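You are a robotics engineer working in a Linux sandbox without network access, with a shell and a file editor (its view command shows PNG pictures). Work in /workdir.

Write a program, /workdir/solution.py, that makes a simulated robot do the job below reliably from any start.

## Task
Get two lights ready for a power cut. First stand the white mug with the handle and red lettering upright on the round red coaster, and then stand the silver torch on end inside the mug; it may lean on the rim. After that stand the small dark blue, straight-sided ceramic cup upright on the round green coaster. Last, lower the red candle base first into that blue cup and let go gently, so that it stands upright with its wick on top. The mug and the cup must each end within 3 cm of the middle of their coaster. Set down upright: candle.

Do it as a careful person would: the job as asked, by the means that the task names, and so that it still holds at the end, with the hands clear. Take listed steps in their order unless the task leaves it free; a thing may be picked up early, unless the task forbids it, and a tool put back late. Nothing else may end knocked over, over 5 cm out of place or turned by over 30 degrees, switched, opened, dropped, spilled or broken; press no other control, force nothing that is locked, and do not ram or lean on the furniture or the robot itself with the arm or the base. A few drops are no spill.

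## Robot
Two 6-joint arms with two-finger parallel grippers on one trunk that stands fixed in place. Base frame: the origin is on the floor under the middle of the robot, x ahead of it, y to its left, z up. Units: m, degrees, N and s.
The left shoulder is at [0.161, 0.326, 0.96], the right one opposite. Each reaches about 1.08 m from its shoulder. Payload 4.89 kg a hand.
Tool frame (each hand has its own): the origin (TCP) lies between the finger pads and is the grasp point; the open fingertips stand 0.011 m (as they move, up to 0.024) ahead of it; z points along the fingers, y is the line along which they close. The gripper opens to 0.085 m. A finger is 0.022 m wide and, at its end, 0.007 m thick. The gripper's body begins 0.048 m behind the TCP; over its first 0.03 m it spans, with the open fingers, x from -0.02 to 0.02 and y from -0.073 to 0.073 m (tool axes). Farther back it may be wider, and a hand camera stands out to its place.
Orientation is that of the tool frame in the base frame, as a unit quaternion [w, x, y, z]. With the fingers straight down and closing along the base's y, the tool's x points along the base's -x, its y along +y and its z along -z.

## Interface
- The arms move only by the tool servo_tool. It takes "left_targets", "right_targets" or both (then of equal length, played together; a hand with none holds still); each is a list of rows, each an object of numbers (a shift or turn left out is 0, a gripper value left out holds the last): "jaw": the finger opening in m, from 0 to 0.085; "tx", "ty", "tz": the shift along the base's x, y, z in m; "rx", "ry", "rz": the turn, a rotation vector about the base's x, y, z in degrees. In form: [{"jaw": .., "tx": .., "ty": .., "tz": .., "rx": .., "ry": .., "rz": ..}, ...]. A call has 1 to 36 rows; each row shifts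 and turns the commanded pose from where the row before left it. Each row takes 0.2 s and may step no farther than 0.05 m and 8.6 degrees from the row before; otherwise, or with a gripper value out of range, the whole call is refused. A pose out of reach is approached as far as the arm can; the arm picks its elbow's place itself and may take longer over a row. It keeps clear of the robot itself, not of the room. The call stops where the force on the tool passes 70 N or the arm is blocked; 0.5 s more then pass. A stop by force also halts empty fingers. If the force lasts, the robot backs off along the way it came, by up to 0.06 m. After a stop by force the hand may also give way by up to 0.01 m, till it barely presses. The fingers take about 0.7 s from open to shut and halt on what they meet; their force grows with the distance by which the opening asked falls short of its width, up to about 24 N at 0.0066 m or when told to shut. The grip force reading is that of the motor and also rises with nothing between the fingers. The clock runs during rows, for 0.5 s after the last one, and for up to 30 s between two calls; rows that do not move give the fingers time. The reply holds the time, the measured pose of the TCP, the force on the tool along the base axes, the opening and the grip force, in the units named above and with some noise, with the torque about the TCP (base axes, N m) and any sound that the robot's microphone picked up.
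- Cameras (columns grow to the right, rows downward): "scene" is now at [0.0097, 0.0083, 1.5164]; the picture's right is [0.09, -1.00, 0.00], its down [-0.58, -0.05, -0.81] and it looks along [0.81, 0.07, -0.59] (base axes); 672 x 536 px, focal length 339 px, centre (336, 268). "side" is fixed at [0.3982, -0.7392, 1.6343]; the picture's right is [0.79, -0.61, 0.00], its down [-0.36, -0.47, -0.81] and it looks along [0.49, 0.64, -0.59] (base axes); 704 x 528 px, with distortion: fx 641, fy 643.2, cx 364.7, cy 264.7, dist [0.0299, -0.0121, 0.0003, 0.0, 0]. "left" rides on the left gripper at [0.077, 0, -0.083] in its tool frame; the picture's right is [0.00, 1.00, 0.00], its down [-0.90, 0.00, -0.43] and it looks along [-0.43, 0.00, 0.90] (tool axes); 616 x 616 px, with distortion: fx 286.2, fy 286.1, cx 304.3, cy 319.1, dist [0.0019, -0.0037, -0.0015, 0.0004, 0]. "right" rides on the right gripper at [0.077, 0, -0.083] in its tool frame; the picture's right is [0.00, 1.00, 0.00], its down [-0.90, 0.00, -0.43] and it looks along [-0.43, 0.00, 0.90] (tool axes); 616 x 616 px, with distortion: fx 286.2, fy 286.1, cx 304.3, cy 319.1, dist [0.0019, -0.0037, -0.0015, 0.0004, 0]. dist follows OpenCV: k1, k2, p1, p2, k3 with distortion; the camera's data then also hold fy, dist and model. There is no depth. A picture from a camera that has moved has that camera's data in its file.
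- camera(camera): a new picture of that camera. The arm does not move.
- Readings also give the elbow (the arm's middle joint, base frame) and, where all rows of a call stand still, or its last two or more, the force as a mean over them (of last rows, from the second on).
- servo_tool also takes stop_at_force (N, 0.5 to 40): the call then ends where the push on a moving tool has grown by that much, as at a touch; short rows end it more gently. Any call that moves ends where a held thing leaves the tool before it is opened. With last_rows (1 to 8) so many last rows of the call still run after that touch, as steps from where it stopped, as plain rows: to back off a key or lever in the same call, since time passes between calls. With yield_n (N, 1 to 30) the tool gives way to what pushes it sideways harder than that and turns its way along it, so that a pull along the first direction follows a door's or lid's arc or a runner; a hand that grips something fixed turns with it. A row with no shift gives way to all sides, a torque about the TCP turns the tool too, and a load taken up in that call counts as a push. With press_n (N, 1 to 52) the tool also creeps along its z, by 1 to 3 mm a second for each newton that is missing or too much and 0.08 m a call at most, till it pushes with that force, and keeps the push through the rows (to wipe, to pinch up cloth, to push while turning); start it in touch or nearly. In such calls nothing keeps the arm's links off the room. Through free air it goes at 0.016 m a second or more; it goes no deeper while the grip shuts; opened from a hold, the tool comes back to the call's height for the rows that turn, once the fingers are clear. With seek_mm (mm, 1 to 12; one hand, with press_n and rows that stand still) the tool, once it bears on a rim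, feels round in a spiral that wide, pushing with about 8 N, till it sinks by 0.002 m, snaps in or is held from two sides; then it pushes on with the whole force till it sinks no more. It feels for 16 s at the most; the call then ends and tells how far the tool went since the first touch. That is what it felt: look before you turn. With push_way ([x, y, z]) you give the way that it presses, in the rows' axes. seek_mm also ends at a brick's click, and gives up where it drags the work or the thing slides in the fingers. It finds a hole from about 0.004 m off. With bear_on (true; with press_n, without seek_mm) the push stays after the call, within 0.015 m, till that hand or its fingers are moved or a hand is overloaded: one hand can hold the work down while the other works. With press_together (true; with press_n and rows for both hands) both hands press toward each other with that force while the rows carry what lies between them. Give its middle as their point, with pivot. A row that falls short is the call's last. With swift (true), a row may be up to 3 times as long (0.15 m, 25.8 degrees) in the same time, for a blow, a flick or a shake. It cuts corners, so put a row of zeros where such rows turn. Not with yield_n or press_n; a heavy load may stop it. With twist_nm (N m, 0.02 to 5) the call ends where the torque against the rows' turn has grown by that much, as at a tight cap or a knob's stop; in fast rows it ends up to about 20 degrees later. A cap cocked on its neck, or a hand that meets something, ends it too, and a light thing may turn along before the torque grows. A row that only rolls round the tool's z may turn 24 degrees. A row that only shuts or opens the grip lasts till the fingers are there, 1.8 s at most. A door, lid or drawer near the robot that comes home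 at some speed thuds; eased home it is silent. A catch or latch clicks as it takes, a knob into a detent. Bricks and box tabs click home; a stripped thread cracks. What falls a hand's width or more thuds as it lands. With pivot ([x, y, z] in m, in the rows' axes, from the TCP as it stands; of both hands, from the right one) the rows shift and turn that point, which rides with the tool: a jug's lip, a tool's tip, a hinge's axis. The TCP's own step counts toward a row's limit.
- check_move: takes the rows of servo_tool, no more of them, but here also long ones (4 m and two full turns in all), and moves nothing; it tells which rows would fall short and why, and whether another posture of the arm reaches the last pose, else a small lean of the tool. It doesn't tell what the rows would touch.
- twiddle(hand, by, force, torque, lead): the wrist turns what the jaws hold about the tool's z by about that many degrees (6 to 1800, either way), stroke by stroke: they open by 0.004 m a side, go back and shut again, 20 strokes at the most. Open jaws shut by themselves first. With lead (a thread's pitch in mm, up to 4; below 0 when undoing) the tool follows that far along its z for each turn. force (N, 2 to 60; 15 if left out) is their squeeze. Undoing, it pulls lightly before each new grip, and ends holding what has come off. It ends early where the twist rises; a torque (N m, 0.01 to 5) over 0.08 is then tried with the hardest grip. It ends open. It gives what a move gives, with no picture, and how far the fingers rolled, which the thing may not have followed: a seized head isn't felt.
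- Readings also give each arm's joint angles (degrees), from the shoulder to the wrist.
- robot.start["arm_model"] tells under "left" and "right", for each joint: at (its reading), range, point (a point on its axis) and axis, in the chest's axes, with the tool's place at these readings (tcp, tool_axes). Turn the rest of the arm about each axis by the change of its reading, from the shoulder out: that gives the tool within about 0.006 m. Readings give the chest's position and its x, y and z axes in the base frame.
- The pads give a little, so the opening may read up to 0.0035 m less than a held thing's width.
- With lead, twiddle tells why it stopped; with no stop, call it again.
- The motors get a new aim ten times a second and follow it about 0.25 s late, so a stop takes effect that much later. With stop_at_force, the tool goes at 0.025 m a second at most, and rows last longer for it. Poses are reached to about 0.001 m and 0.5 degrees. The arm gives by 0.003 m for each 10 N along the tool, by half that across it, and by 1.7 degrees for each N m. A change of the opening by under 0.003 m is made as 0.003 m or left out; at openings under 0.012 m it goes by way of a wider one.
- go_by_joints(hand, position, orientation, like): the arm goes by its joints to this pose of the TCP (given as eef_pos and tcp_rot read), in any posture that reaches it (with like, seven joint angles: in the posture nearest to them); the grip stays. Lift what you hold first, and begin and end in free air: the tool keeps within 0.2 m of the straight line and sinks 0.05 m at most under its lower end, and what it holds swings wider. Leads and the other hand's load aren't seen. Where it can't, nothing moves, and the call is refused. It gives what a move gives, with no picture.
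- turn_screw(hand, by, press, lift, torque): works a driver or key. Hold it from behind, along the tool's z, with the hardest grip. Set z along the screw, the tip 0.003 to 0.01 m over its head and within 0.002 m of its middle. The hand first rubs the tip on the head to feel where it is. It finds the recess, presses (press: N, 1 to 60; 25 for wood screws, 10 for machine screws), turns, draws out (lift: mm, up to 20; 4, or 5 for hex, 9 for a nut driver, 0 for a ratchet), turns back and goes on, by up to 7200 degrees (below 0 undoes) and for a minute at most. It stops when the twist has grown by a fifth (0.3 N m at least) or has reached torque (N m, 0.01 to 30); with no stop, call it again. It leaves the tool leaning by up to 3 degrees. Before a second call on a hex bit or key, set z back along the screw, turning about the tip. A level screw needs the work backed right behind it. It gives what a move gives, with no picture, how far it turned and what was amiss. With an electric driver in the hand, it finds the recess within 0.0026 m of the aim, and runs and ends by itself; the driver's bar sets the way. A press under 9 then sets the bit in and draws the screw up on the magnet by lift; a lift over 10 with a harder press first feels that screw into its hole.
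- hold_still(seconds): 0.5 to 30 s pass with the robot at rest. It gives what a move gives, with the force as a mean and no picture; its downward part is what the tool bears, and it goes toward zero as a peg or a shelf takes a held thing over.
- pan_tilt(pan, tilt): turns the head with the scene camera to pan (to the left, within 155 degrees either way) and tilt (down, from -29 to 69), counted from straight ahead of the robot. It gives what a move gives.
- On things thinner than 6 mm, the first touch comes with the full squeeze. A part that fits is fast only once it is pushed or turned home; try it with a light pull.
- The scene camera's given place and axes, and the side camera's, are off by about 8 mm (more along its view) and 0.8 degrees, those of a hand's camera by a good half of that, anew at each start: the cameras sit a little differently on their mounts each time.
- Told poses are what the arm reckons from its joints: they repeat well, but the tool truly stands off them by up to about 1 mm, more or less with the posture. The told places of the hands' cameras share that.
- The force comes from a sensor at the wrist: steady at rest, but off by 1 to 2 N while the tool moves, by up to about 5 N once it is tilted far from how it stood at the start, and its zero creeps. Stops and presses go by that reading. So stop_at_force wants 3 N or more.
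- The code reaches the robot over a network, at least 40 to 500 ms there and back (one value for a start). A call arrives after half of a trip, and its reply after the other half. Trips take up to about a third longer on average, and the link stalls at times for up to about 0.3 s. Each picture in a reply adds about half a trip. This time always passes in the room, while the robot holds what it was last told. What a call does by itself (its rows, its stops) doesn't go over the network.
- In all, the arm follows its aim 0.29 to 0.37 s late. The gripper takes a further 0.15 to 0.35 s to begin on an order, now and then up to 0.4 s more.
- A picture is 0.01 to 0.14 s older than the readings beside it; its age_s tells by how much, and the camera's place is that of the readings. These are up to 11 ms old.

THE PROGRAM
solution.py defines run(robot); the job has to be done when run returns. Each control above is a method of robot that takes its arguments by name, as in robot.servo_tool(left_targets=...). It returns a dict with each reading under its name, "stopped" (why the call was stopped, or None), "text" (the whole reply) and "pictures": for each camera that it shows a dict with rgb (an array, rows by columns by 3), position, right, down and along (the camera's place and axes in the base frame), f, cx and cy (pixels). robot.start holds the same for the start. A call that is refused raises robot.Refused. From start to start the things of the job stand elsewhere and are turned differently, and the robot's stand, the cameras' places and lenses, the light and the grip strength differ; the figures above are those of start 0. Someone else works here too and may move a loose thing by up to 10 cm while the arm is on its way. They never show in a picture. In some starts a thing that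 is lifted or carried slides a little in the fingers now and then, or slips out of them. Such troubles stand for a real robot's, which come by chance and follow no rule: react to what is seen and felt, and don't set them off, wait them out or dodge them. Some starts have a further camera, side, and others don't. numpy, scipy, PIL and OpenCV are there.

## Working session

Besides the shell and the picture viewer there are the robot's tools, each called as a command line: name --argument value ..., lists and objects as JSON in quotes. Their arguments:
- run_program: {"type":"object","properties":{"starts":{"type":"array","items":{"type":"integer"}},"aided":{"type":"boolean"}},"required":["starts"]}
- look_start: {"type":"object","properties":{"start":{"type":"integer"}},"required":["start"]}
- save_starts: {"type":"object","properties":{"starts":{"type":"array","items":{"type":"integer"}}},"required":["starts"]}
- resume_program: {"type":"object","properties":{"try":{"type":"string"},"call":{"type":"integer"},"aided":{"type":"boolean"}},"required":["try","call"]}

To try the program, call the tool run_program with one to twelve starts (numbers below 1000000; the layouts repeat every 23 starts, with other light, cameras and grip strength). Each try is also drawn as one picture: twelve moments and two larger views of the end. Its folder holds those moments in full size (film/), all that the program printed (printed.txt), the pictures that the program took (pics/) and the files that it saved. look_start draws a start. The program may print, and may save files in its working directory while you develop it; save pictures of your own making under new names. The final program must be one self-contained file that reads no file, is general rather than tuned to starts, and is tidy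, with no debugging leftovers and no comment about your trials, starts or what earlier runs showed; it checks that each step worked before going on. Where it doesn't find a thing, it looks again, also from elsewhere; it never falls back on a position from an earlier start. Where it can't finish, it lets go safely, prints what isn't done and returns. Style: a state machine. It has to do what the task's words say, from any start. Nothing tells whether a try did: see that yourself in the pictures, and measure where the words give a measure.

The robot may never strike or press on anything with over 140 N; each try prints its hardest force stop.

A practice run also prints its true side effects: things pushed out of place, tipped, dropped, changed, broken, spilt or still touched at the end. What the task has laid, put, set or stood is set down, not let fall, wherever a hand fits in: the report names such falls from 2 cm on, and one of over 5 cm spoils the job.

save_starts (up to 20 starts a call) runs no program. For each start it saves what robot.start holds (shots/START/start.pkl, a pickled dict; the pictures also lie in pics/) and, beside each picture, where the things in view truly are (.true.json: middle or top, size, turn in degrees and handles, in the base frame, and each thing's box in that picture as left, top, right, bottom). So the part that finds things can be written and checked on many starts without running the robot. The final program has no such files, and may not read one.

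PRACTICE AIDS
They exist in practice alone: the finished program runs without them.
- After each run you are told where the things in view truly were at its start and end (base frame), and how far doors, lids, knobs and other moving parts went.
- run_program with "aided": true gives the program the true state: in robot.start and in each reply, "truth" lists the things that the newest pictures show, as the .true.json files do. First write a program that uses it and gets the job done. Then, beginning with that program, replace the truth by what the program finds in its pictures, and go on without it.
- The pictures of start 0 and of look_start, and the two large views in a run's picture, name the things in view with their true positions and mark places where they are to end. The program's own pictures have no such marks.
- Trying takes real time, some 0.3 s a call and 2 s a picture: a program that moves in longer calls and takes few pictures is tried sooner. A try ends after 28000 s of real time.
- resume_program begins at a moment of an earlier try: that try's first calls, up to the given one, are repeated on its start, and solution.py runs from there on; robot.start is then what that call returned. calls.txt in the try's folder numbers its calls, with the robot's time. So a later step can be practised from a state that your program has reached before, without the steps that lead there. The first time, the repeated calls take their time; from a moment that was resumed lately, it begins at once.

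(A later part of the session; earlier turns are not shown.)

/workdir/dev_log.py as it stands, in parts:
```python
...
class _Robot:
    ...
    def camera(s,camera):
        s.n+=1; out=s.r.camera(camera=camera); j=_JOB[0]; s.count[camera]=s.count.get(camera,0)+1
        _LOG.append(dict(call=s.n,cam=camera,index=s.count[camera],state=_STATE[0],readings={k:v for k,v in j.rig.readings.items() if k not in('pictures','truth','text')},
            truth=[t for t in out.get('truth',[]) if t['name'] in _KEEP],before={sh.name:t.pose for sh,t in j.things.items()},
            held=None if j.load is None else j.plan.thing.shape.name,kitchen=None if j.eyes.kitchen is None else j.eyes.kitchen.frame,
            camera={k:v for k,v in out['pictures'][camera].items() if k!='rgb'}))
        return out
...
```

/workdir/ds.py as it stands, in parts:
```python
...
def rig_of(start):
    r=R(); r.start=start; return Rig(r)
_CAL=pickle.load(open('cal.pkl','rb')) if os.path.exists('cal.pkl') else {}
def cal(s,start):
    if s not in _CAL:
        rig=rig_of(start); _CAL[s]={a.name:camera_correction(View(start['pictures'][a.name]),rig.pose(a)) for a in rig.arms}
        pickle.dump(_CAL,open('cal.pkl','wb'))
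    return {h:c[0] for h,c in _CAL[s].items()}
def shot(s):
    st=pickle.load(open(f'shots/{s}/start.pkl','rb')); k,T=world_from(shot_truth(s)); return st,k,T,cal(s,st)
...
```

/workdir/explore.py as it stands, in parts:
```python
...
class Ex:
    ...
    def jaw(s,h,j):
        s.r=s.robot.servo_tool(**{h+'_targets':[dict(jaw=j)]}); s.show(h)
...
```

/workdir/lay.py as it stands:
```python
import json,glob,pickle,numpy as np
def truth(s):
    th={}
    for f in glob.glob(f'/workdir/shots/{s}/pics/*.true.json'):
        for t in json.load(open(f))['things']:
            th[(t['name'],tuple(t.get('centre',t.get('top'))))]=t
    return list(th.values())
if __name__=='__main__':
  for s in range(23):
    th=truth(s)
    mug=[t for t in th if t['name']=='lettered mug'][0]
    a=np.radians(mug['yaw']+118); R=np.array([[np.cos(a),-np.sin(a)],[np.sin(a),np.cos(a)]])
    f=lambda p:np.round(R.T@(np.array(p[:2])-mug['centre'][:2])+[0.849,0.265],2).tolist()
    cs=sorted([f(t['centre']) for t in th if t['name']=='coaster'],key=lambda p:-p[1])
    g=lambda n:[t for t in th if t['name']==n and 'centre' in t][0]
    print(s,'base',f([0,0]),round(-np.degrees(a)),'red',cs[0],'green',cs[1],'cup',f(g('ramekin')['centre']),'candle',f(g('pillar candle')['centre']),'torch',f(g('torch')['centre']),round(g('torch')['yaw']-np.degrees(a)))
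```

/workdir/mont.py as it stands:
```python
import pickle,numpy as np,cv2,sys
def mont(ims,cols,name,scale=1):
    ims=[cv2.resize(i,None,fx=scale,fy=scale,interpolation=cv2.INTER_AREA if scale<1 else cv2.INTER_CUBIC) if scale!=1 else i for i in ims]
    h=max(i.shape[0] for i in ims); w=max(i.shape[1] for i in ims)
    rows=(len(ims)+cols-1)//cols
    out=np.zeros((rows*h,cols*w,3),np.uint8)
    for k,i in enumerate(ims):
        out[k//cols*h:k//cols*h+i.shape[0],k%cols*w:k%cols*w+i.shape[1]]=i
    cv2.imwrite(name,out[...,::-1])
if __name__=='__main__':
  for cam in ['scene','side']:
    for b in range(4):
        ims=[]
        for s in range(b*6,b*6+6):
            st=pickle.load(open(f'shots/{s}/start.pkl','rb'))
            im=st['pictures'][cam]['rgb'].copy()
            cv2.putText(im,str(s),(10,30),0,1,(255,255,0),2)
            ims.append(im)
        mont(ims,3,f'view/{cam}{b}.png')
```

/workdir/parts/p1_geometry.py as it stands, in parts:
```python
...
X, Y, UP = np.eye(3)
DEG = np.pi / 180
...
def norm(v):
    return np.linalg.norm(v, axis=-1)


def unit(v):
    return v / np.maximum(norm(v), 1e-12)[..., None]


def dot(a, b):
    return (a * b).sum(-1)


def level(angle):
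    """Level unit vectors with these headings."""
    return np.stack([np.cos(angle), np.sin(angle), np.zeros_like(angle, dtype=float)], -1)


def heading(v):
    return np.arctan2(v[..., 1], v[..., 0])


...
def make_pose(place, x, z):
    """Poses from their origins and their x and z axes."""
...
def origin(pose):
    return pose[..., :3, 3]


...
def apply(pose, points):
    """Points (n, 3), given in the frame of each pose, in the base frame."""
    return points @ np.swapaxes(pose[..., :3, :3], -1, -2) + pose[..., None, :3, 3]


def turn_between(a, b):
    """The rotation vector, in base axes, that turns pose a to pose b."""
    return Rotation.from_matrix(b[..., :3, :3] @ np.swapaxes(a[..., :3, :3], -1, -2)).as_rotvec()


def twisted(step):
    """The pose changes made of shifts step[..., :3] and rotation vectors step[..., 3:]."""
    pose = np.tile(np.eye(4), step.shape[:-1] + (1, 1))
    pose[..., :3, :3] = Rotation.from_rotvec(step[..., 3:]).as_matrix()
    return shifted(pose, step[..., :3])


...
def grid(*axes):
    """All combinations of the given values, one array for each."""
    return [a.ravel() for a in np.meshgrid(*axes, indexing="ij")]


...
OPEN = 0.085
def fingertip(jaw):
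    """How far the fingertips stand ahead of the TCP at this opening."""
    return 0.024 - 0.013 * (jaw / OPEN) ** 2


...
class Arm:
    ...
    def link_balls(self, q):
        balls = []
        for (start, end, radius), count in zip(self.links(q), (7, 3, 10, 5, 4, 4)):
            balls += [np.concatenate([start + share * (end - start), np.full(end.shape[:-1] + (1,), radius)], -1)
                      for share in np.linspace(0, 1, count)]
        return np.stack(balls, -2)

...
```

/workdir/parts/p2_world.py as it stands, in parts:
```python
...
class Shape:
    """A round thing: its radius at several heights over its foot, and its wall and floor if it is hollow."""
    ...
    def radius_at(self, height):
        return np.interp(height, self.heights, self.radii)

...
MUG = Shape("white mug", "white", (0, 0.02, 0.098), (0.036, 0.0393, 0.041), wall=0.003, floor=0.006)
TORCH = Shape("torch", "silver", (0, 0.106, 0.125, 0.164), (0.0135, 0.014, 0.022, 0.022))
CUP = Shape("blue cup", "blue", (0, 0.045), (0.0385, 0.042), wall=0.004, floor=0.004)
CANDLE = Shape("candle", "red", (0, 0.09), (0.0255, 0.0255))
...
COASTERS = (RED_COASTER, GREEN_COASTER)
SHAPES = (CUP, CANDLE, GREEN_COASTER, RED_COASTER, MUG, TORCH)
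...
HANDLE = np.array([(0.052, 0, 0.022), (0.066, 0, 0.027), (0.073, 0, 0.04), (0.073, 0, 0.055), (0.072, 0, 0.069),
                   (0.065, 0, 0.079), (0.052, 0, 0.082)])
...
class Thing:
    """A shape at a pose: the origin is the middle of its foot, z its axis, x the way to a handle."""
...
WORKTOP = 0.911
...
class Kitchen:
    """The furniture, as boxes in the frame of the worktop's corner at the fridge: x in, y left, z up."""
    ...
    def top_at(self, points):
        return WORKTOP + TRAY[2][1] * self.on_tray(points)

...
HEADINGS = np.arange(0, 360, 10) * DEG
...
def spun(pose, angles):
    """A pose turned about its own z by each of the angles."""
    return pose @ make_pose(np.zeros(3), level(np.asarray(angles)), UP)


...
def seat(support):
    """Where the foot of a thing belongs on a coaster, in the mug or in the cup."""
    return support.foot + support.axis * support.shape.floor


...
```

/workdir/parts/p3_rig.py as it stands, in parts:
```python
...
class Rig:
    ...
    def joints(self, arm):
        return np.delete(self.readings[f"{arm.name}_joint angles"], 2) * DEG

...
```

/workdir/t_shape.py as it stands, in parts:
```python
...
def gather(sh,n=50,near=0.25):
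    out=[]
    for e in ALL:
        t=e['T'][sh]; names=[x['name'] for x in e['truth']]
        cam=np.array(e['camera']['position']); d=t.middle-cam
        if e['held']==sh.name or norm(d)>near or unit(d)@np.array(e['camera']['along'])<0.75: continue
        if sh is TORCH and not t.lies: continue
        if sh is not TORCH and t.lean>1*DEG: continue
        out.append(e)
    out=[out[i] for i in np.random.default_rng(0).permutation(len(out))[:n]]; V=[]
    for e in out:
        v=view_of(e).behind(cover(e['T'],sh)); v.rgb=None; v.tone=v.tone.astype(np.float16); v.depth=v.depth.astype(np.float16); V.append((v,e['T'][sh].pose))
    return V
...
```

```bash
cd /workdir && cat > parts/p4a_view.py <<'E'


# ---------------------------------------------------------------- pictures

UNSEEN = 0.3  # what a hidden piece of an outline scores; a clear edge scores about 1, and no edge 0


def pieces(lines, count):
    """Lines (n, 2, 3), each cut into so many pieces."""
    lines = np.asarray(lines, float)
    points = lines[:, :1] + np.linspace(0, 1, count + 1)[:, None] * (lines[:, 1:] - lines[:, :1])
    return np.stack([points[:, :-1], points[:, 1:]], 2).reshape(-1, 2, 3)


def place_lines(poses, lines):
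    return apply(poses, lines.reshape(lines.shape[:-3] + (-1, 3))).reshape(len(poses), -1, 2, 3)


class View:
    """A picture freed of lens distortion, the pose of its camera, and how near the known things in it are."""

    def __init__(self, picture, correction=np.eye(4)):
        self.focal = np.array([picture["f"], picture.get("fy", picture["f"])])
        self.centre = np.array([picture["cx"], picture["cy"]])
        self.size = np.array(picture["rgb"].shape[1::-1])
        self.pose = make_pose(*(np.array(picture[key], float) for key in ("position", "right", "along"))) @ correction
        self.depth = np.full(self.size[::-1], np.inf, np.float32)
        lens = np.vstack([np.c_[np.diag(self.focal), self.centre], UP])
        maps = cv2.initUndistortRectifyMap(lens, np.array(picture.get("dist", np.zeros(5)), float), None, lens,
                                           self.size.tolist(), cv2.CV_32FC1)
        rgb = cv2.remap(np.float32(picture["rgb"]) / 255, *maps, cv2.INTER_LINEAR, borderMode=cv2.BORDER_REPLICATE)
        self.tone = np.log(cv2.GaussianBlur(rgb, (0, 0), 0.8) + 0.04)
        red, blue = self.tone[..., 0] - self.tone[..., 1], self.tone[..., 2] - self.tone[..., 1]
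        pale = self.tone[..., 1] - np.abs(red) - np.abs(blue)
        self.tints = {"red": (red - np.abs(blue) - 0.2) / 0.3, "green": (-np.maximum(red, blue) - 0.02) / 0.1,
                      "blue": (np.minimum(blue, 0.2 - red) - 0.14) / 0.18,
                      "white": (pale + 1.6) / 0.7, "silver": (pale + 1.9) / 0.9}
        self.tints["plain red"] = cv2.erode(self.tints["red"], np.ones((5, 5)))

    def project(self, points):
        """The pixels and depths of points."""
        local = (points - origin(self.pose)) @ self.pose[:3, :3]
        return local[..., :2] / np.maximum(local[..., 2:], 0.005) * self.focal + self.centre, local[..., 2]

    def at(self, image, pixels):
        column, row = (np.clip(pixels[..., i] + 0.5, 0, self.size[i] - 1).astype(int) for i in (0, 1))
        return image[row, column]

    def shows(self, pixels, depth):
        inside = ((pixels > 2) & (pixels < self.size - 3)).all(-1)
        return inside & (depth > 0.03) & (depth < self.at(self.depth, pixels))

    def behind(self, blocks):
        """This view with some convex blocks (n, 8 corners, 3) standing in the way."""
        view, depths = copy.copy(self), np.full_like(self.depth, np.inf)
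        pixels, depth = self.project(np.reshape(blocks, (-1, 8, 3)))
        for i in np.argsort(-depth.mean(1)):
            if depth[i].max() > 0.02:
                cv2.fillConvexPoly(depths, cv2.convexHull(np.int32(pixels[i].clip(-2e4, 2e4))), float(depth[i].mean()))
        view.depth = np.minimum(self.depth, depths)
        return view

    def flanks(self, lines, reach):
        """Pixels a reach (m) to the left and right of each line's middle, its apparent length, and if it shows."""
        pixels, depth = self.project(lines)
        run, middle, depth = pixels[..., 1, :] - pixels[..., 0, :], pixels.mean(-2), depth.mean(-1).clip(0.02)
        aside = unit(run)[..., ::-1] * (1, -1) * np.maximum(reach * self.focal[0] / depth, 1.5)[..., None]
        return middle + aside, middle - aside, norm(run) * depth, self.shows(middle + aside, depth)

    def has(self, colour, pixels):
        """How surely these pixels have the colour, from 0 to 1."""
        return self.at(self.tints[colour], pixels).clip(0, 1)

    def edge(self, left, right):
        """How clearly an edge of any colours runs between these pixels, from 0 to 1."""
        middle, along = (left + right) / 2, (left - right)[..., ::-1] * (0.5, -0.5)
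        change = [np.abs(self.at(self.tone, a) - self.at(self.tone, b)).max(-1)
                  for a, b in ((left, right), (middle + along, middle - along))]
        return np.maximum(change[0] - change[1], 0) / (change[0] + 0.2)


def refine(score, freedoms, reaches, count=160):
    """The pose change, mixed from freedoms (rows of shift and turn), that scores best in ever narrower trials."""
    random = np.random.default_rng(0)
    mean, spread = np.zeros(len(freedoms)), np.eye(len(freedoms))
    for reach in reaches:
        trials = random.multivariate_normal(mean, spread, count)
        scores = score(twisted(trials @ freedoms), reach) - 0.004 * dot(trials, trials)
        best = trials[np.argsort(-scores)[:count // 8]]
        spread = 0.2 * spread + 0.8 * (best - mean).T @ (best - mean) / len(best)
        mean = best.mean(0)
    return twisted(mean @ freedoms)


# ---------------------------------------------------------------- seeing the robot itself

FINGER_EDGES = 0.001 * np.array([
    [(11.2, 43.64, -28), (11.2, 43.64, 7)], [(11.2, 48.96, 7), (11.2, 48.96, -28)],
    [(11.2, 44.5, 10.96), (11.2, 48, 10.96)], [(11.2, 44, -28.08), (11.2, 48.5, -28.08)],
    [(-11.17, 42.6, -26), (-11.17, 42.6, 6)], [(10.9, 15, -50), (10.9, 7.8, -50)],
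    [(10.9, 7.8, -50), (10.9, 0, -52.07)], [(17.4, 32, -47), (17.4, 21.8, -59)]])
CUBE = np.stack(grid(*[(-1, 1)] * 3), -1)


def hand_blocks(jaw):
    """Blocks in the tool frame that hide about what the gripper hides from its own camera."""
    tip, half = fingertip(jaw), jaw / 2
    inner, outer = (half - 0.002, tip - 0.05), (half / 2 + 0.058, -0.057)
    parts = ([(half, tip), (half + 0.007, tip), (half + 0.007, tip - 0.039), (half, tip - 0.039)],
             [(half + 0.008, tip - 0.022), (half + 0.02, tip - 0.04), outer, inner],
             [inner, outer, (0.07, -0.085), (0.008, -0.075)],
             [(0, -0.05), (0.016, -0.05), (0.035, -0.085), (0, -0.085)])
    return np.array([[(x, side * y, z) for x in (-0.0115, 0.0115) for y, z in part] for part in parts for side in (-1, 1)])


def robot_blocks(rig):
    blocks = []
    for arm in rig.arms:
        balls = arm.link_balls(rig.joints(arm))[:, None]
        blocks += [*(balls[..., :3] + 0.8 * balls[..., 3:] * CUBE), *apply(rig.pose(arm), hand_blocks(rig.jaw(arm)))]
    return blocks


def camera_correction(view, tool):
    """How well the open gripper's edges fit its own camera's picture, and how that camera then sits on its mount."""
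    lines = apply(np.linalg.inv(view.pose) @ tool, pieces(np.concatenate([FINGER_EDGES, FINGER_EDGES * (1, -1, 1)]), 5))

    def score(changes, reach):
        left, right, _, seen = view.flanks(place_lines(view.pose @ changes, lines), reach)
        return np.where(seen, view.edge(left, right), UNSEEN).mean(-1)

    across, along = np.linspace(-0.012, 0.012, 25), np.linspace(-0.026, 0.026, 27)
    trials = twisted(np.stack(grid(across, across, along), -1) @ np.eye(3, 6))
    freedoms = np.diag([0.0006, 0.0006, 0.0012, 0.002, 0.002, 0.002])
    fits = np.array([refine(lambda changes, reach: score(changes @ trial, reach), freedoms, [0] * 8) @ trial
                     for trial in trials[np.argsort(-score(trials, 0.0006))[:4]]])
    scores = score(fits, 0)
    return scores.max(), np.linalg.inv(fits[scores.argmax()])
E
cat > parts/p4b_kitchen.py <<'E'


# ---------------------------------------------------------------- seeing the furniture

# Edges in the kitchen's frame. Seen from the front, the paler side of a door or wall edge is on its left.
PALE_EDGES = pieces([
    [(0, -0.615, -0.04), (0, -0.01, -0.04)], [(0, -1.5, -0.04), (0, -0.79, -0.04)],
    [(0.023, -0.01, -0.12), (0.023, -0.01, -0.85)], [(0.023, -0.615, -0.85), (0.023, -0.615, -0.12)],
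    [(0.023, -0.79, -0.12), (0.023, -0.79, -0.85)], [(0.625, -0.3, 0), (0.625, -1.0, 0)]], 12)
TOP_EDGES = pieces([
    [(-0.002, 0, 0), (-0.002, -0.45, 0)], [(-0.002, -0.45, 0), (-0.002, -0.9, 0)], [(0, 0, 0), (0.25, 0, 0)],
    [(0.105, -0.882, 0), (0.55, -0.882, 0)], [(0.105, -0.882, 0), (0.105, -1.2, 0)]], 12)


def kitchen_fit(views, frames, reach):
    """How well the furniture's edges show for each frame; the finer the reach, the less far edges count."""
    total = 0
    for view, edges in itertools.product(views, [PALE_EDGES] + [TOP_EDGES] * int(reach < 0.02)):
        lines = place_lines(frames, edges)
        left, right, _, seen = view.flanks(lines, reach)
        paler = view.at(view.tone[..., 2], left) - view.at(view.tone[..., 2], right)
        clear = paler / (np.abs(paler) + 0.3) if edges is PALE_EDGES else view.edge(left, right)
        far = norm(lines[:, :, 0] - origin(view.pose)) / (150 * reach)
        total += (seen * (clear - 0.15) / (1 + far ** 2)).mean(-1)
    return total


def settle_kitchen(views, frame, spread):
    return frame @ refine(lambda changes, reach: kitchen_fit(views, frame @ changes, reach),
                          np.eye(6)[[0, 1, 5]] * spread, np.geomspace(spread, 0.002, 9))


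def locate_kitchen(views):
    """How well the kitchen fits and its frame, from a search over all stands in front of the worktop."""
    away, along, height = grid(np.arange(0.35, 1.05, 0.025), np.arange(-0.2, 1.4, 0.03), WORKTOP)
    frames = spun(np.eye(4), np.arange(-75, 76, 3) * DEG)[:, None] @ make_pose(np.c_[away, along, height], X, UP)
    scores = np.concatenate([kitchen_fit(views, batch, 0.03) for batch in frames])
    fits = np.array([settle_kitchen(views, frame, 0.025) for frame in np.concatenate(frames)[np.argsort(-scores)[:30:6]]])
    scores = kitchen_fit(views, fits, 0.012)
    return scores.max(), fits[scores.argmax()]
E
cat > parts/p4c_things.py <<'E'


# ---------------------------------------------------------------- seeing the things

FACE = Shape("coloured face of a coaster", "", (0.006, 0.0061), (0.04, 0.04))
FILLED = {MUG: (0.2, 0.8), TORCH: (-0.1, 0.5), CUP: (-1, 0.3), CANDLE: (0.2, 0.85), **dict.fromkeys(COASTERS, (-0.2, 0.5))}
STANDS = np.eye(6)[:2] * 0.005
LIES = np.eye(6)[[0, 1, 5]] * [[0.005], [0.005], [0.06]]
LEANS = np.eye(6)[[0, 1, 3, 4]] * [[0.003], [0.003], [0.04], [0.04]]
SNUG = np.diag([0.0012, 0.003, 0.0012, 0.012, 0.012, 0.012])
LOOSE = np.diag([0.004, 0.002, 0.004, 0.02, 0.06, 0.02])
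FAINT, CLEAR = 0.42, 0.68
SIGHT = 0.62


def outline(shape, eyes, count):
    """The silhouette of a shape seen from each eye (both in its own frame), as lines that have it on their left."""
    heights = np.linspace(shape.heights[0], shape.height, count + 1)
    radii, share, above = shape.radius_at(heights), np.linspace(0, 1, count + 3)[1:-1], eyes[:, 2:] - heights
    limb = np.arccos(np.clip((radii + np.gradient(radii, heights) * above) / norm(eyes[:, None, :2]), -1, 1))
    foot_from = 2 * np.pi * (above[:, :1] < 0) - limb[:, :1]
    top_to = 2 * np.pi * (above[:, -1:] > 0) - limb[:, -1:]
    angle = np.hstack([limb, limb[:, -1:] + share * (top_to - limb[:, -1:]),
                       -limb[:, ::-1], foot_from + share * (limb[:, :1] - foot_from)])
    height = np.r_[heights, 0 * share + heights[-1], heights[::-1], 0 * share + heights[0]]
    points = level(angle + heading(eyes)[:, None]) * shape.radius_at(height)[:, None] + UP * height[:, None]
    return np.stack([points, np.roll(points, -1, 1)], 2)


def hides_itself(shape, eyes, points):
    """Whether the sight line to each point passes through one of the shape's own cross sections."""
    hidden, sight = False, eyes[:, None] - points
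    for height, radius in zip(shape.heights, shape.radii):
        share = (height - points[..., 2:]) / (sight[..., 2:] + 1e-9)
        hidden |= (share[..., 0] > 1e-4) & (norm((points + share * sight)[..., :2]) < radius - 0.002)
    return hidden


def staves(thing):
    """Blocks that make up a thing's body: the wall of a hollow one, or all of a solid one."""
    shape = thing.shape
    height, angle = grid(np.arange(5), np.arange(16))
    higher, onward, inner = CUBE.T > 0
    height, angle = (height[:, None] + higher) * shape.height / 5, (angle[:, None] + onward) * np.pi / 8
    radius = shape.radius_at(height) - inner * (shape.wall or shape.radius_at(height))
    return list(apply(thing.pose, level(angle) * radius[..., None] + UP * height[..., None]))


def blocks_of(thing):
    if thing.shape in COASTERS:
        return []
    return staves(thing) + list(apply(thing.pose, HANDLE[:, None] + 0.007 * CUBE)) * (thing.shape is MUG)


def judge(view, shape, poses, reach, count=10, inside_too=True):
    """For each pose, how clearly the shape shows where it is in sight, and what share of its outline is."""
    eyes = ((origin(view.pose) - origin(poses))[:, None] @ poses[:, :3, :3])[:, 0]
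    form = FACE if shape in COASTERS else shape
    lines = outline(form, eyes, count)
    inner, outer, length, seen = view.flanks(place_lines(poses, lines), reach)
    length = length * ~hides_itself(form, eyes, lines.mean(2)) + 1e-9
    weight = seen * length / length.sum(-1, keepdims=True)
    if shape in (MUG, TORCH):
        clear = 1.5 * view.edge(inner, outer)
    else:
        step = view.at(view.tints[shape.colour], inner) - view.at(view.tints[shape.colour], outer)
        clear = 1.15 * view.has(shape.colour, inner) * step / (np.abs(step) + 0.5)
    clear = (weight * clear).sum(-1) / (weight.sum(-1) + 1e-6)
    return clear * (filling(view, shape, poses, lines[:, :, 0]) if inside_too else 1), weight.sum(-1)


def filling(view, shape, poses, rim):
    """How well what lies inside an outline suits the shape, from 0 to 1. A coaster has a white middle."""
    core = UP * np.clip(rim[..., 2:], shape.height / 4, shape.height * 3 / 4)
    spread = np.resize((0.1, 0.7, 0.4), rim.shape[1])[:, None] * (0.15 if shape in COASTERS else 0.5 if shape is TORCH else 1)
    pixels, depth = view.project(apply(poses, core + spread * (rim - core)))
    has, seen = view.has(shape.colour.replace("red", "plain red"), pixels), view.shows(pixels, depth)
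    share = (((1 - has if shape in COASTERS else has) * seen).sum(-1) + 0.5) / (seen.sum(-1) + 1)
    return np.interp(share, FILLED[shape], (0, 1))


def evidence(clear, in_sight):
    return (clear - UNSEEN) * in_sight


@dataclass
class Sighting:
    thing: Thing
    clear: float
    in_sight: float

    @property
    def evidence(self):
        return evidence(self.clear, self.in_sight)


def fit(view, thing, freedoms, frame=None):
    """Move a thing onto the picture, within freedoms given in a frame (else in base axes, about where it rests)."""
    frame = make_pose(thing.middle if thing.lies else thing.low_end, X, UP) if frame is None else frame
    local = np.linalg.inv(frame) @ thing.pose

    def score(changes, reach):
        return evidence(*judge(view, thing.shape, frame @ changes @ local, reach, inside_too=False))

    pose = frame @ refine(score, freedoms, np.geomspace(0.006, 0.0012, 8), 40 * len(freedoms)) @ local
    return Sighting(Thing(thing.shape, pose), *np.ravel(judge(view, thing.shape, pose[None], 0.002)))


def seek(view, shape, poses, freedoms, frame=None):
    """Sightings from the few most promising of many poses."""
    core = np.linspace(0.2, 0.8, 4)[:, None] * (UP * shape.height + (shape in COASTERS) * 0.045 * X)
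    pixels, depth = view.project(apply(poses, core))
    seen = view.shows(pixels, depth)
    poses = poses[((view.has(shape.colour, pixels) - 0.3) * seen).sum(-1) * (depth.min(-1) > shape.radius + 0.02) > 0]
    scores = [evidence(*judge(view, shape, poses[i:i + 4000], 0.007, 4)) for i in range(0, len(poses), 4000)]
    poses, found = poses[np.argsort(-np.concatenate([[], *scores]))[:300]], []
    while len(poses) and len(found) < 3:
        best = poses[evidence(*judge(view, shape, poses, 0.006)).argmax()]
        found.append(fit(view, Thing(shape, best), freedoms, frame))
        poses = poses[norm(origin(poses) - origin(best)) + 0.05 * norm(poses[:, :3, 2] - best[:3, 2]) > 0.025]
    return found


def standing(shape, places, axis=UP):
    """Poses of a shape with its lower end at these places."""
    return make_pose(places - axis * shape.height * (axis[..., 2:] < 0), unit(np.cross(Y, axis)), axis)


def lying(shape, places, headings):
    """Poses of a shape on its side with its middle over these places."""
    low, high = shape.radius_at(shape.height * np.array([0.1, 0.76]))
    axis = unit(level(headings) + UP * (high - low) / (0.66 * shape.height))
    middle = places + UP * (low + 0.6 * (high - low))
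    return make_pose(middle - axis * shape.height / 2, level(headings + np.pi / 2), axis)


def turn_to_handle(view, mug, before):
    """The mug, turned about its axis so that its handle lies where the picture, or else its earlier pose, has it."""
    turns = np.arange(-180, 180, 4) * DEG
    poses = spun(mug.pose, turns + (0 if before is None else heading(before.pose[:3, 0] @ mug.pose[:3, :3])))
    bar = place_lines(poses, pieces(np.stack([HANDLE[:-1], HANDLE[1:]], 1), 3))
    aside = 0.0065 * unit(np.cross(bar[:, :, 1:] - bar[:, :, :1], bar - origin(view.pose)))
    view = view.behind(staves(mug))
    left, right, _, seen = view.flanks(np.concatenate([bar + aside, bar - aside], 1), 0.0025)
    white = np.tile(view.has(MUG.colour, view.project(bar.mean(2))[0]), 2)
    scores = np.where(seen, 1.5 * view.edge(left, right) * white, UNSEEN).mean(-1)
    if before is not None:
        scores -= 0.2 * np.minimum(np.abs(turns), 1)
    return Thing(MUG, poses[scores.argmax()])


class Eyes:
    """What the robot knows of the kitchen and the things, kept up to date from its pictures."""

    def __init__(self, rig):
        self.rig, self.kitchen = rig, None
        self.things, self.lost = {}, {}
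        self.doubts, self.mounts, self.room_views = {}, {}, []

    def view(self, picture, arm=None):
        """A picture made ready; one of an open hand also serves to learn how its camera sits."""
        if arm and (arm not in self.mounts or self.rig.jaw(arm) > OPEN - 0.001 and len(self.room_views) < 8):
            mount = camera_correction(View(picture), self.rig.pose(arm))
            self.mounts[arm] = max(mount, self.mounts.get(arm, mount), key=lambda mount: mount[0])
        return View(picture, self.mounts[arm][1] if arm else np.eye(4)).behind(robot_blocks(self.rig))

    def picture(self, camera):
        return self.rig.robot.camera(camera=camera)["pictures"][camera]

    def find_kitchen(self):
        """Look for the furniture with all cameras; the head turns on until it is found."""
        self.room_views = [self.view(self.picture(arm.name), arm) for arm in self.rig.arms]
        for pan in (None, 0, 40, -40, 75, -75):
            if pan is not None:
                self.rig.robot.pan_tilt(pan=pan, tilt=40)
            self.room_views.append(self.view(self.picture("scene")))
            score, frame = locate_kitchen(self.room_views)
            if score > 0.3:
                self.kitchen = Kitchen(frame)
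                return True
        return False

    def look(self, arm, held=None, wide=False):
        """Take a picture with a hand. A wide look also corrects the furniture and looks for things everywhere."""
        view = self.view(self.picture(arm.name), arm)
        if wide and len(self.room_views) < 8:
            self.room_views.append(view)
            self.kitchen = Kitchen(settle_kitchen(self.room_views, self.kitchen.frame, 0.012))
        for shape in sorted(SHAPES, key=lambda shape: shape is not held):
            others = [block for other in self.things.values() if other.shape is not shape for block in blocks_of(other)]
            open_view = view.behind(others)
            if shape is held:
                self.follow_held(open_view, self.things[shape], self.rig.pose(arm))
            elif shape in self.things:
                self.follow(open_view, self.things[shape])
            if wide and shape not in self.things:
                self.find(open_view, shape, origin(view.pose), SIGHT)

    def note(self, view, sighting, doubt=np.inf):
        thing = sighting.thing
        if thing.shape is MUG:
            thing = turn_to_handle(view, thing, self.things.get(MUG))
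        self.things[thing.shape], self.doubts[thing.shape] = thing, doubt

    def follow_held(self, view, thing, tool):
        """A held thing is taken to sit as it did, unless the picture plainly shows it slid or swung between the pads."""
        best = fit(view, thing, SNUG, tool)
        if best.in_sight > 0.5:
            slide = np.arange(-0.04, 0.041, 0.008)
            slips = twisted(np.stack(grid(slide, slide, np.arange(-48, 49, 6) * DEG), -1) @ np.eye(6)[[0, 2, 4]])
            poses = tool @ slips @ np.linalg.inv(tool) @ best.thing.pose
            for other in seek(view, thing.shape, poses, LOOSE, tool) + [fit(view, best.thing, LOOSE, tool)]:
                if other.clear > 0.55 and other.evidence > best.evidence + 0.12 * (best.thing.pose is not None):
                    best = other
        self.doubts[thing.shape] = np.inf
        if best.clear > FAINT and best.in_sight > 0.5:
            self.note(view, best)

    def follow(self, view, thing):
        """Correct the pose of a thing that should be in sight, and give it up if it plainly is not there."""
        shape, distance = thing.shape, norm(thing.middle - origin(view.pose))
        rested, freedoms = self.at_rest(thing)
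        in_sight = judge(view, shape, rested.pose[None], 0.004)[1][0]
        covered = shape in COASTERS and any(other is not thing and norm(other.low_end - thing.foot) < 0.022
                                            for other in self.things.values())
        if distance > SIGHT or in_sight < 0.25 or covered:
            return
        best = fit(view, rested, freedoms)
        if freedoms is LEANS:
            best = max([best] + seek(view, shape, self.in_mug(), LEANS), key=lambda sighting: sighting.evidence)
        elif best.clear < 0.8 and self.find(view, shape, thing.middle, 0.14, best.evidence + 0.08):
            return
        doubt = 0.01 * distance / max(best.in_sight, 0.1)
        moved = norm(best.thing.middle - thing.middle) > 2 * doubt
        if best.clear > (CLEAR if moved and freedoms is not LEANS else FAINT) and (moved or doubt < 1.5 * self.doubts[shape]):
            self.note(view, best, doubt)
        elif best.clear < FAINT and in_sight > 0.55:
            self.lost[shape] = self.things.pop(shape)

    def find(self, view, shape, around, radius, least=0.0):
        """Look for a shape, standing or lying, all round a place."""
        spots = self.kitchen.spots(0.011)
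        spots = spots[norm(spots - around) < radius]
        sightings = seek(view, shape, standing(shape, self.borne(shape, spots)), STANDS)
        if shape not in COASTERS:
            index, headings = grid(np.arange(len(spots)), HEADINGS)
            sightings += seek(view, shape, lying(shape, spots[index], headings), LIES)
        if shape is TORCH:
            sightings += seek(view, shape, standing(shape, spots, -UP), STANDS)
        for sighting in sightings:
            sighting.clear *= 1 if sighting.thing.lies == (shape is TORCH) else 0.85
        if shape is TORCH and MUG in self.things and norm(self.things[MUG].foot - around) < radius:
            sightings += seek(view, shape, self.in_mug(), LEANS)
        sightings = [s for s in sightings if s.clear > CLEAR and s.in_sight > 0.45 and s.evidence > least]
        if sightings:
            best = max(sightings, key=lambda sighting: sighting.evidence)
            self.note(view, best, 0.01 * norm(best.thing.middle - origin(view.pose)) / best.in_sight)
        return bool(sightings)

    def borne(self, shape, places):
        """The places, set to the height of what would bear the shape there."""
        heights = self.kitchen.top_at(places)
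        for other in self.things.values():
            room = other.shape.radius - other.shape.wall if other.shape.wall else 1 * (other.shape in COASTERS)
            if shape not in COASTERS and shape.radius < room and not other.lies:
                over = norm((places - other.foot)[..., :2]) < other.shape.radius
                heights = np.where(over, np.maximum(heights, seat(other)[2]), heights)
        return places * (1, 1, 0) + UP * heights[..., None]

    def at_rest(self, thing):
        """A thing put exactly as it can rest, and the freedoms that it has there."""
        shape = thing.shape
        if thing.lies:
            return Thing(shape, lying(shape, self.borne(shape, thing.middle), heading(thing.axis))), LIES
        place = self.borne(shape, thing.low_end)
        if shape is TORCH and MUG in self.things and norm(place - self.things[MUG].foot) < MUG.radius:
            return Thing(shape, standing(shape, place, thing.axis)), LEANS
        return Thing(shape, standing(shape, place, UP * np.sign(thing.axis[2]))), STANDS

    def in_mug(self):
        """Poses in which the torch can stand or lean in the mug, either way up."""
        low, high = np.arange(-0.016, 0.017, 0.016), np.arange(-0.02, 0.021, 0.005)
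        low_x, low_y, high_x, high_y, end = grid(low, low, high, high, (1, -1))
        axes = unit(np.c_[high_x - low_x, high_y - low_y, 0 * end + MUG.height - MUG.floor]) * end[:, None]
        return standing(TORCH, seat(self.things[MUG]) + np.c_[low_x, low_y, 0 * end], axes)
E
python - <<'E'
s=open('/workdir/parts/p4c_things.py').read()
old=s[s.index("        best = fit(view, thing, SNUG, tool)"):s.index("    def follow(self")]
new='''        best = fit(view, thing, SNUG, tool)
        self.doubts[thing.shape] = np.inf
        if best.in_sight < 0.5:
            return
        slide = np.arange(-0.04, 0.041, 0.008)
        slips = twisted(np.stack(grid(slide, slide, np.arange(-48, 49, 6) * DEG), -1) @ np.eye(6)[[0, 2, 4]])
        others = seek(view, thing.shape, tool @ slips @ np.linalg.inv(tool) @ best.thing.pose, LOOSE, tool)
        other = max([fit(view, best.thing, LOOSE, tool)] + others, key=lambda sighting: sighting.evidence)
        if other.clear > 0.55 and other.evidence > best.evidence + 0.1:
            self.note(view, other)
        elif best.clear > FAINT:
            self.note(view, best)

'''
open('/workdir/parts/p4c_things.py','w').write(s.replace(old,new))
s=open('/workdir/ds.py').read()
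s=s.replace("return {h:c[0] for h,c in _CAL[s].items()}","return {h:[x for x in c if np.ndim(x)==2][0] for h,c in _CAL[s].items()}")
open('/workdir/ds.py','w').write(s)
E
cat > t_kit.py <<'E'
exec(open('ds.py').read())
for s in range(int(sys.argv[1]),40,2):
    st,k,T,C=shot(s); B=robot_blocks(rig_of(st)); V=[View(st['pictures'][n],C.get(n,np.eye(4))).behind(B) for n in ('scene','left','right')]; t0=time.time()
    sc,f=locate_kitchen(V); P=np.array([[0.24,-0.17,0]]); t1=time.time()-t0
    # wrong rooms: mirror the pictures
    W=[copy.copy(v) for v in V]
    for w in W: w.tone=w.tone[::-1,::-1].copy()
    print(s,(k.local(apply(f,P))-P)[0,:2]*1000,'%.2f'%(turn_between(k.frame,f)[2]/DEG),'sc %.2f junk %.2f'%(sc,locate_kitchen(W)[0] if s<12 else 0),'%.1fs'%t1)
E
python t_kit.py 0 > /tmp/a.txt & python t_kit.py 1 > /tmp/b.txt; wait; paste /tmp/a.txt /tmp/b.txt
```

```text
0 [0.67 8.48] -0.17 sc 1.54 junk 0.04 12.5s	1 [-4.23  3.97] 0.08 sc 1.32 junk 0.09 12.6s
2 [-0.01  2.12] -0.17 sc 1.73 junk 0.14 12.4s	3 [-0.2   2.83] 0.04 sc 1.79 junk 0.04 12.4s
4 [-0.35 -2.68] 0.20 sc 1.58 junk 0.07 8.2s	5 [-0.55  0.67] 0.45 sc 1.55 junk 0.10 11.4s
6 [-1.88 -3.54] 0.04 sc 1.11 junk 0.02 8.3s	7 [1.78 0.25] 0.12 sc 1.56 junk 0.06 8.8s
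8 [-4.45  6.22] 0.30 sc 1.50 junk 0.06 8.7s	9 [1.07 2.75] -0.10 sc 1.45 junk 0.12 8.1s
10 [-1.64  1.94] 0.02 sc 1.84 junk 0.07 12.4s	11 [-0.71 12.89] 0.18 sc 1.62 junk 0.06 7.9s
12 [-0.2   3.22] -0.01 sc 1.36 junk 0.00 11.5s	13 [-1.44  1.26] -0.14 sc 1.25 junk 0.00 10.0s
14 [-0.49  1.92] 0.05 sc 1.90 junk 0.00 8.0s	15 [3.37 1.49] -0.21 sc 1.31 junk 0.00 9.7s
16 [-2.66  1.67] 0.32 sc 0.80 junk 0.00 8.2s	17 [ -7.15 -12.48] 1.00 sc 1.56 junk 0.00 12.6s
18 [-0.74  0.83] -0.05 sc 1.44 junk 0.00 8.0s	19 [-2.49  2.01] 0.49 sc 1.80 junk 0.00 12.5s
20 [-3.4  -3.05] 0.20 sc 1.61 junk 0.00 12.1s	21 [-1.62 -0.81] 0.27 sc 1.74 junk 0.00 12.5s
22 [-4.08 16.2 ] 0.20 sc 1.67 junk 0.00 12.2s	23 [-0.14  4.01] 0.01 sc 1.56 junk 0.00 12.5s
24 [-0.2   2.21] -0.09 sc 1.54 junk 0.00 12.2s	25 [-3.04 -0.79] 0.08 sc 1.37 junk 0.00 12.3s
26 [-4.01  5.68] 0.15 sc 1.22 junk 0.00 9.9s	27 [-2.73  1.45] -0.03 sc 1.80 junk 0.00 11.4s
28 [-5.96  6.03] 0.43 sc 1.42 junk 0.00 7.9s	29 [2.08 0.39] 0.12 sc 1.03 junk 0.00 11.1s
30 [-0.33  0.34] -0.04 sc 1.53 junk 0.00 8.3s	31 [ -1.08 -21.19] 0.34 sc 1.28 junk 0.00 8.7s
32 [-2.84  2.85] 0.38 sc 1.62 junk 0.00 11.0s	33 [0.03 4.08] 0.05 sc 1.57 junk 0.00 8.2s
34 [1.21 0.32] 0.05 sc 1.89 junk 0.00 12.2s	35 [-2.1   4.29] 0.12 sc 1.43 junk 0.00 9.3s
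36 [-0.06  1.37] -0.10 sc 1.56 junk 0.00 8.3s	37 [-0.03 -0.52] 0.22 sc 1.85 junk 0.00 12.6s
38 [-1.01  3.7 ] 0.08 sc 1.54 junk 0.00 8.8s	39 [-7.86  1.3 ] -0.13 sc 1.12 junk 0.00 11.2s
```

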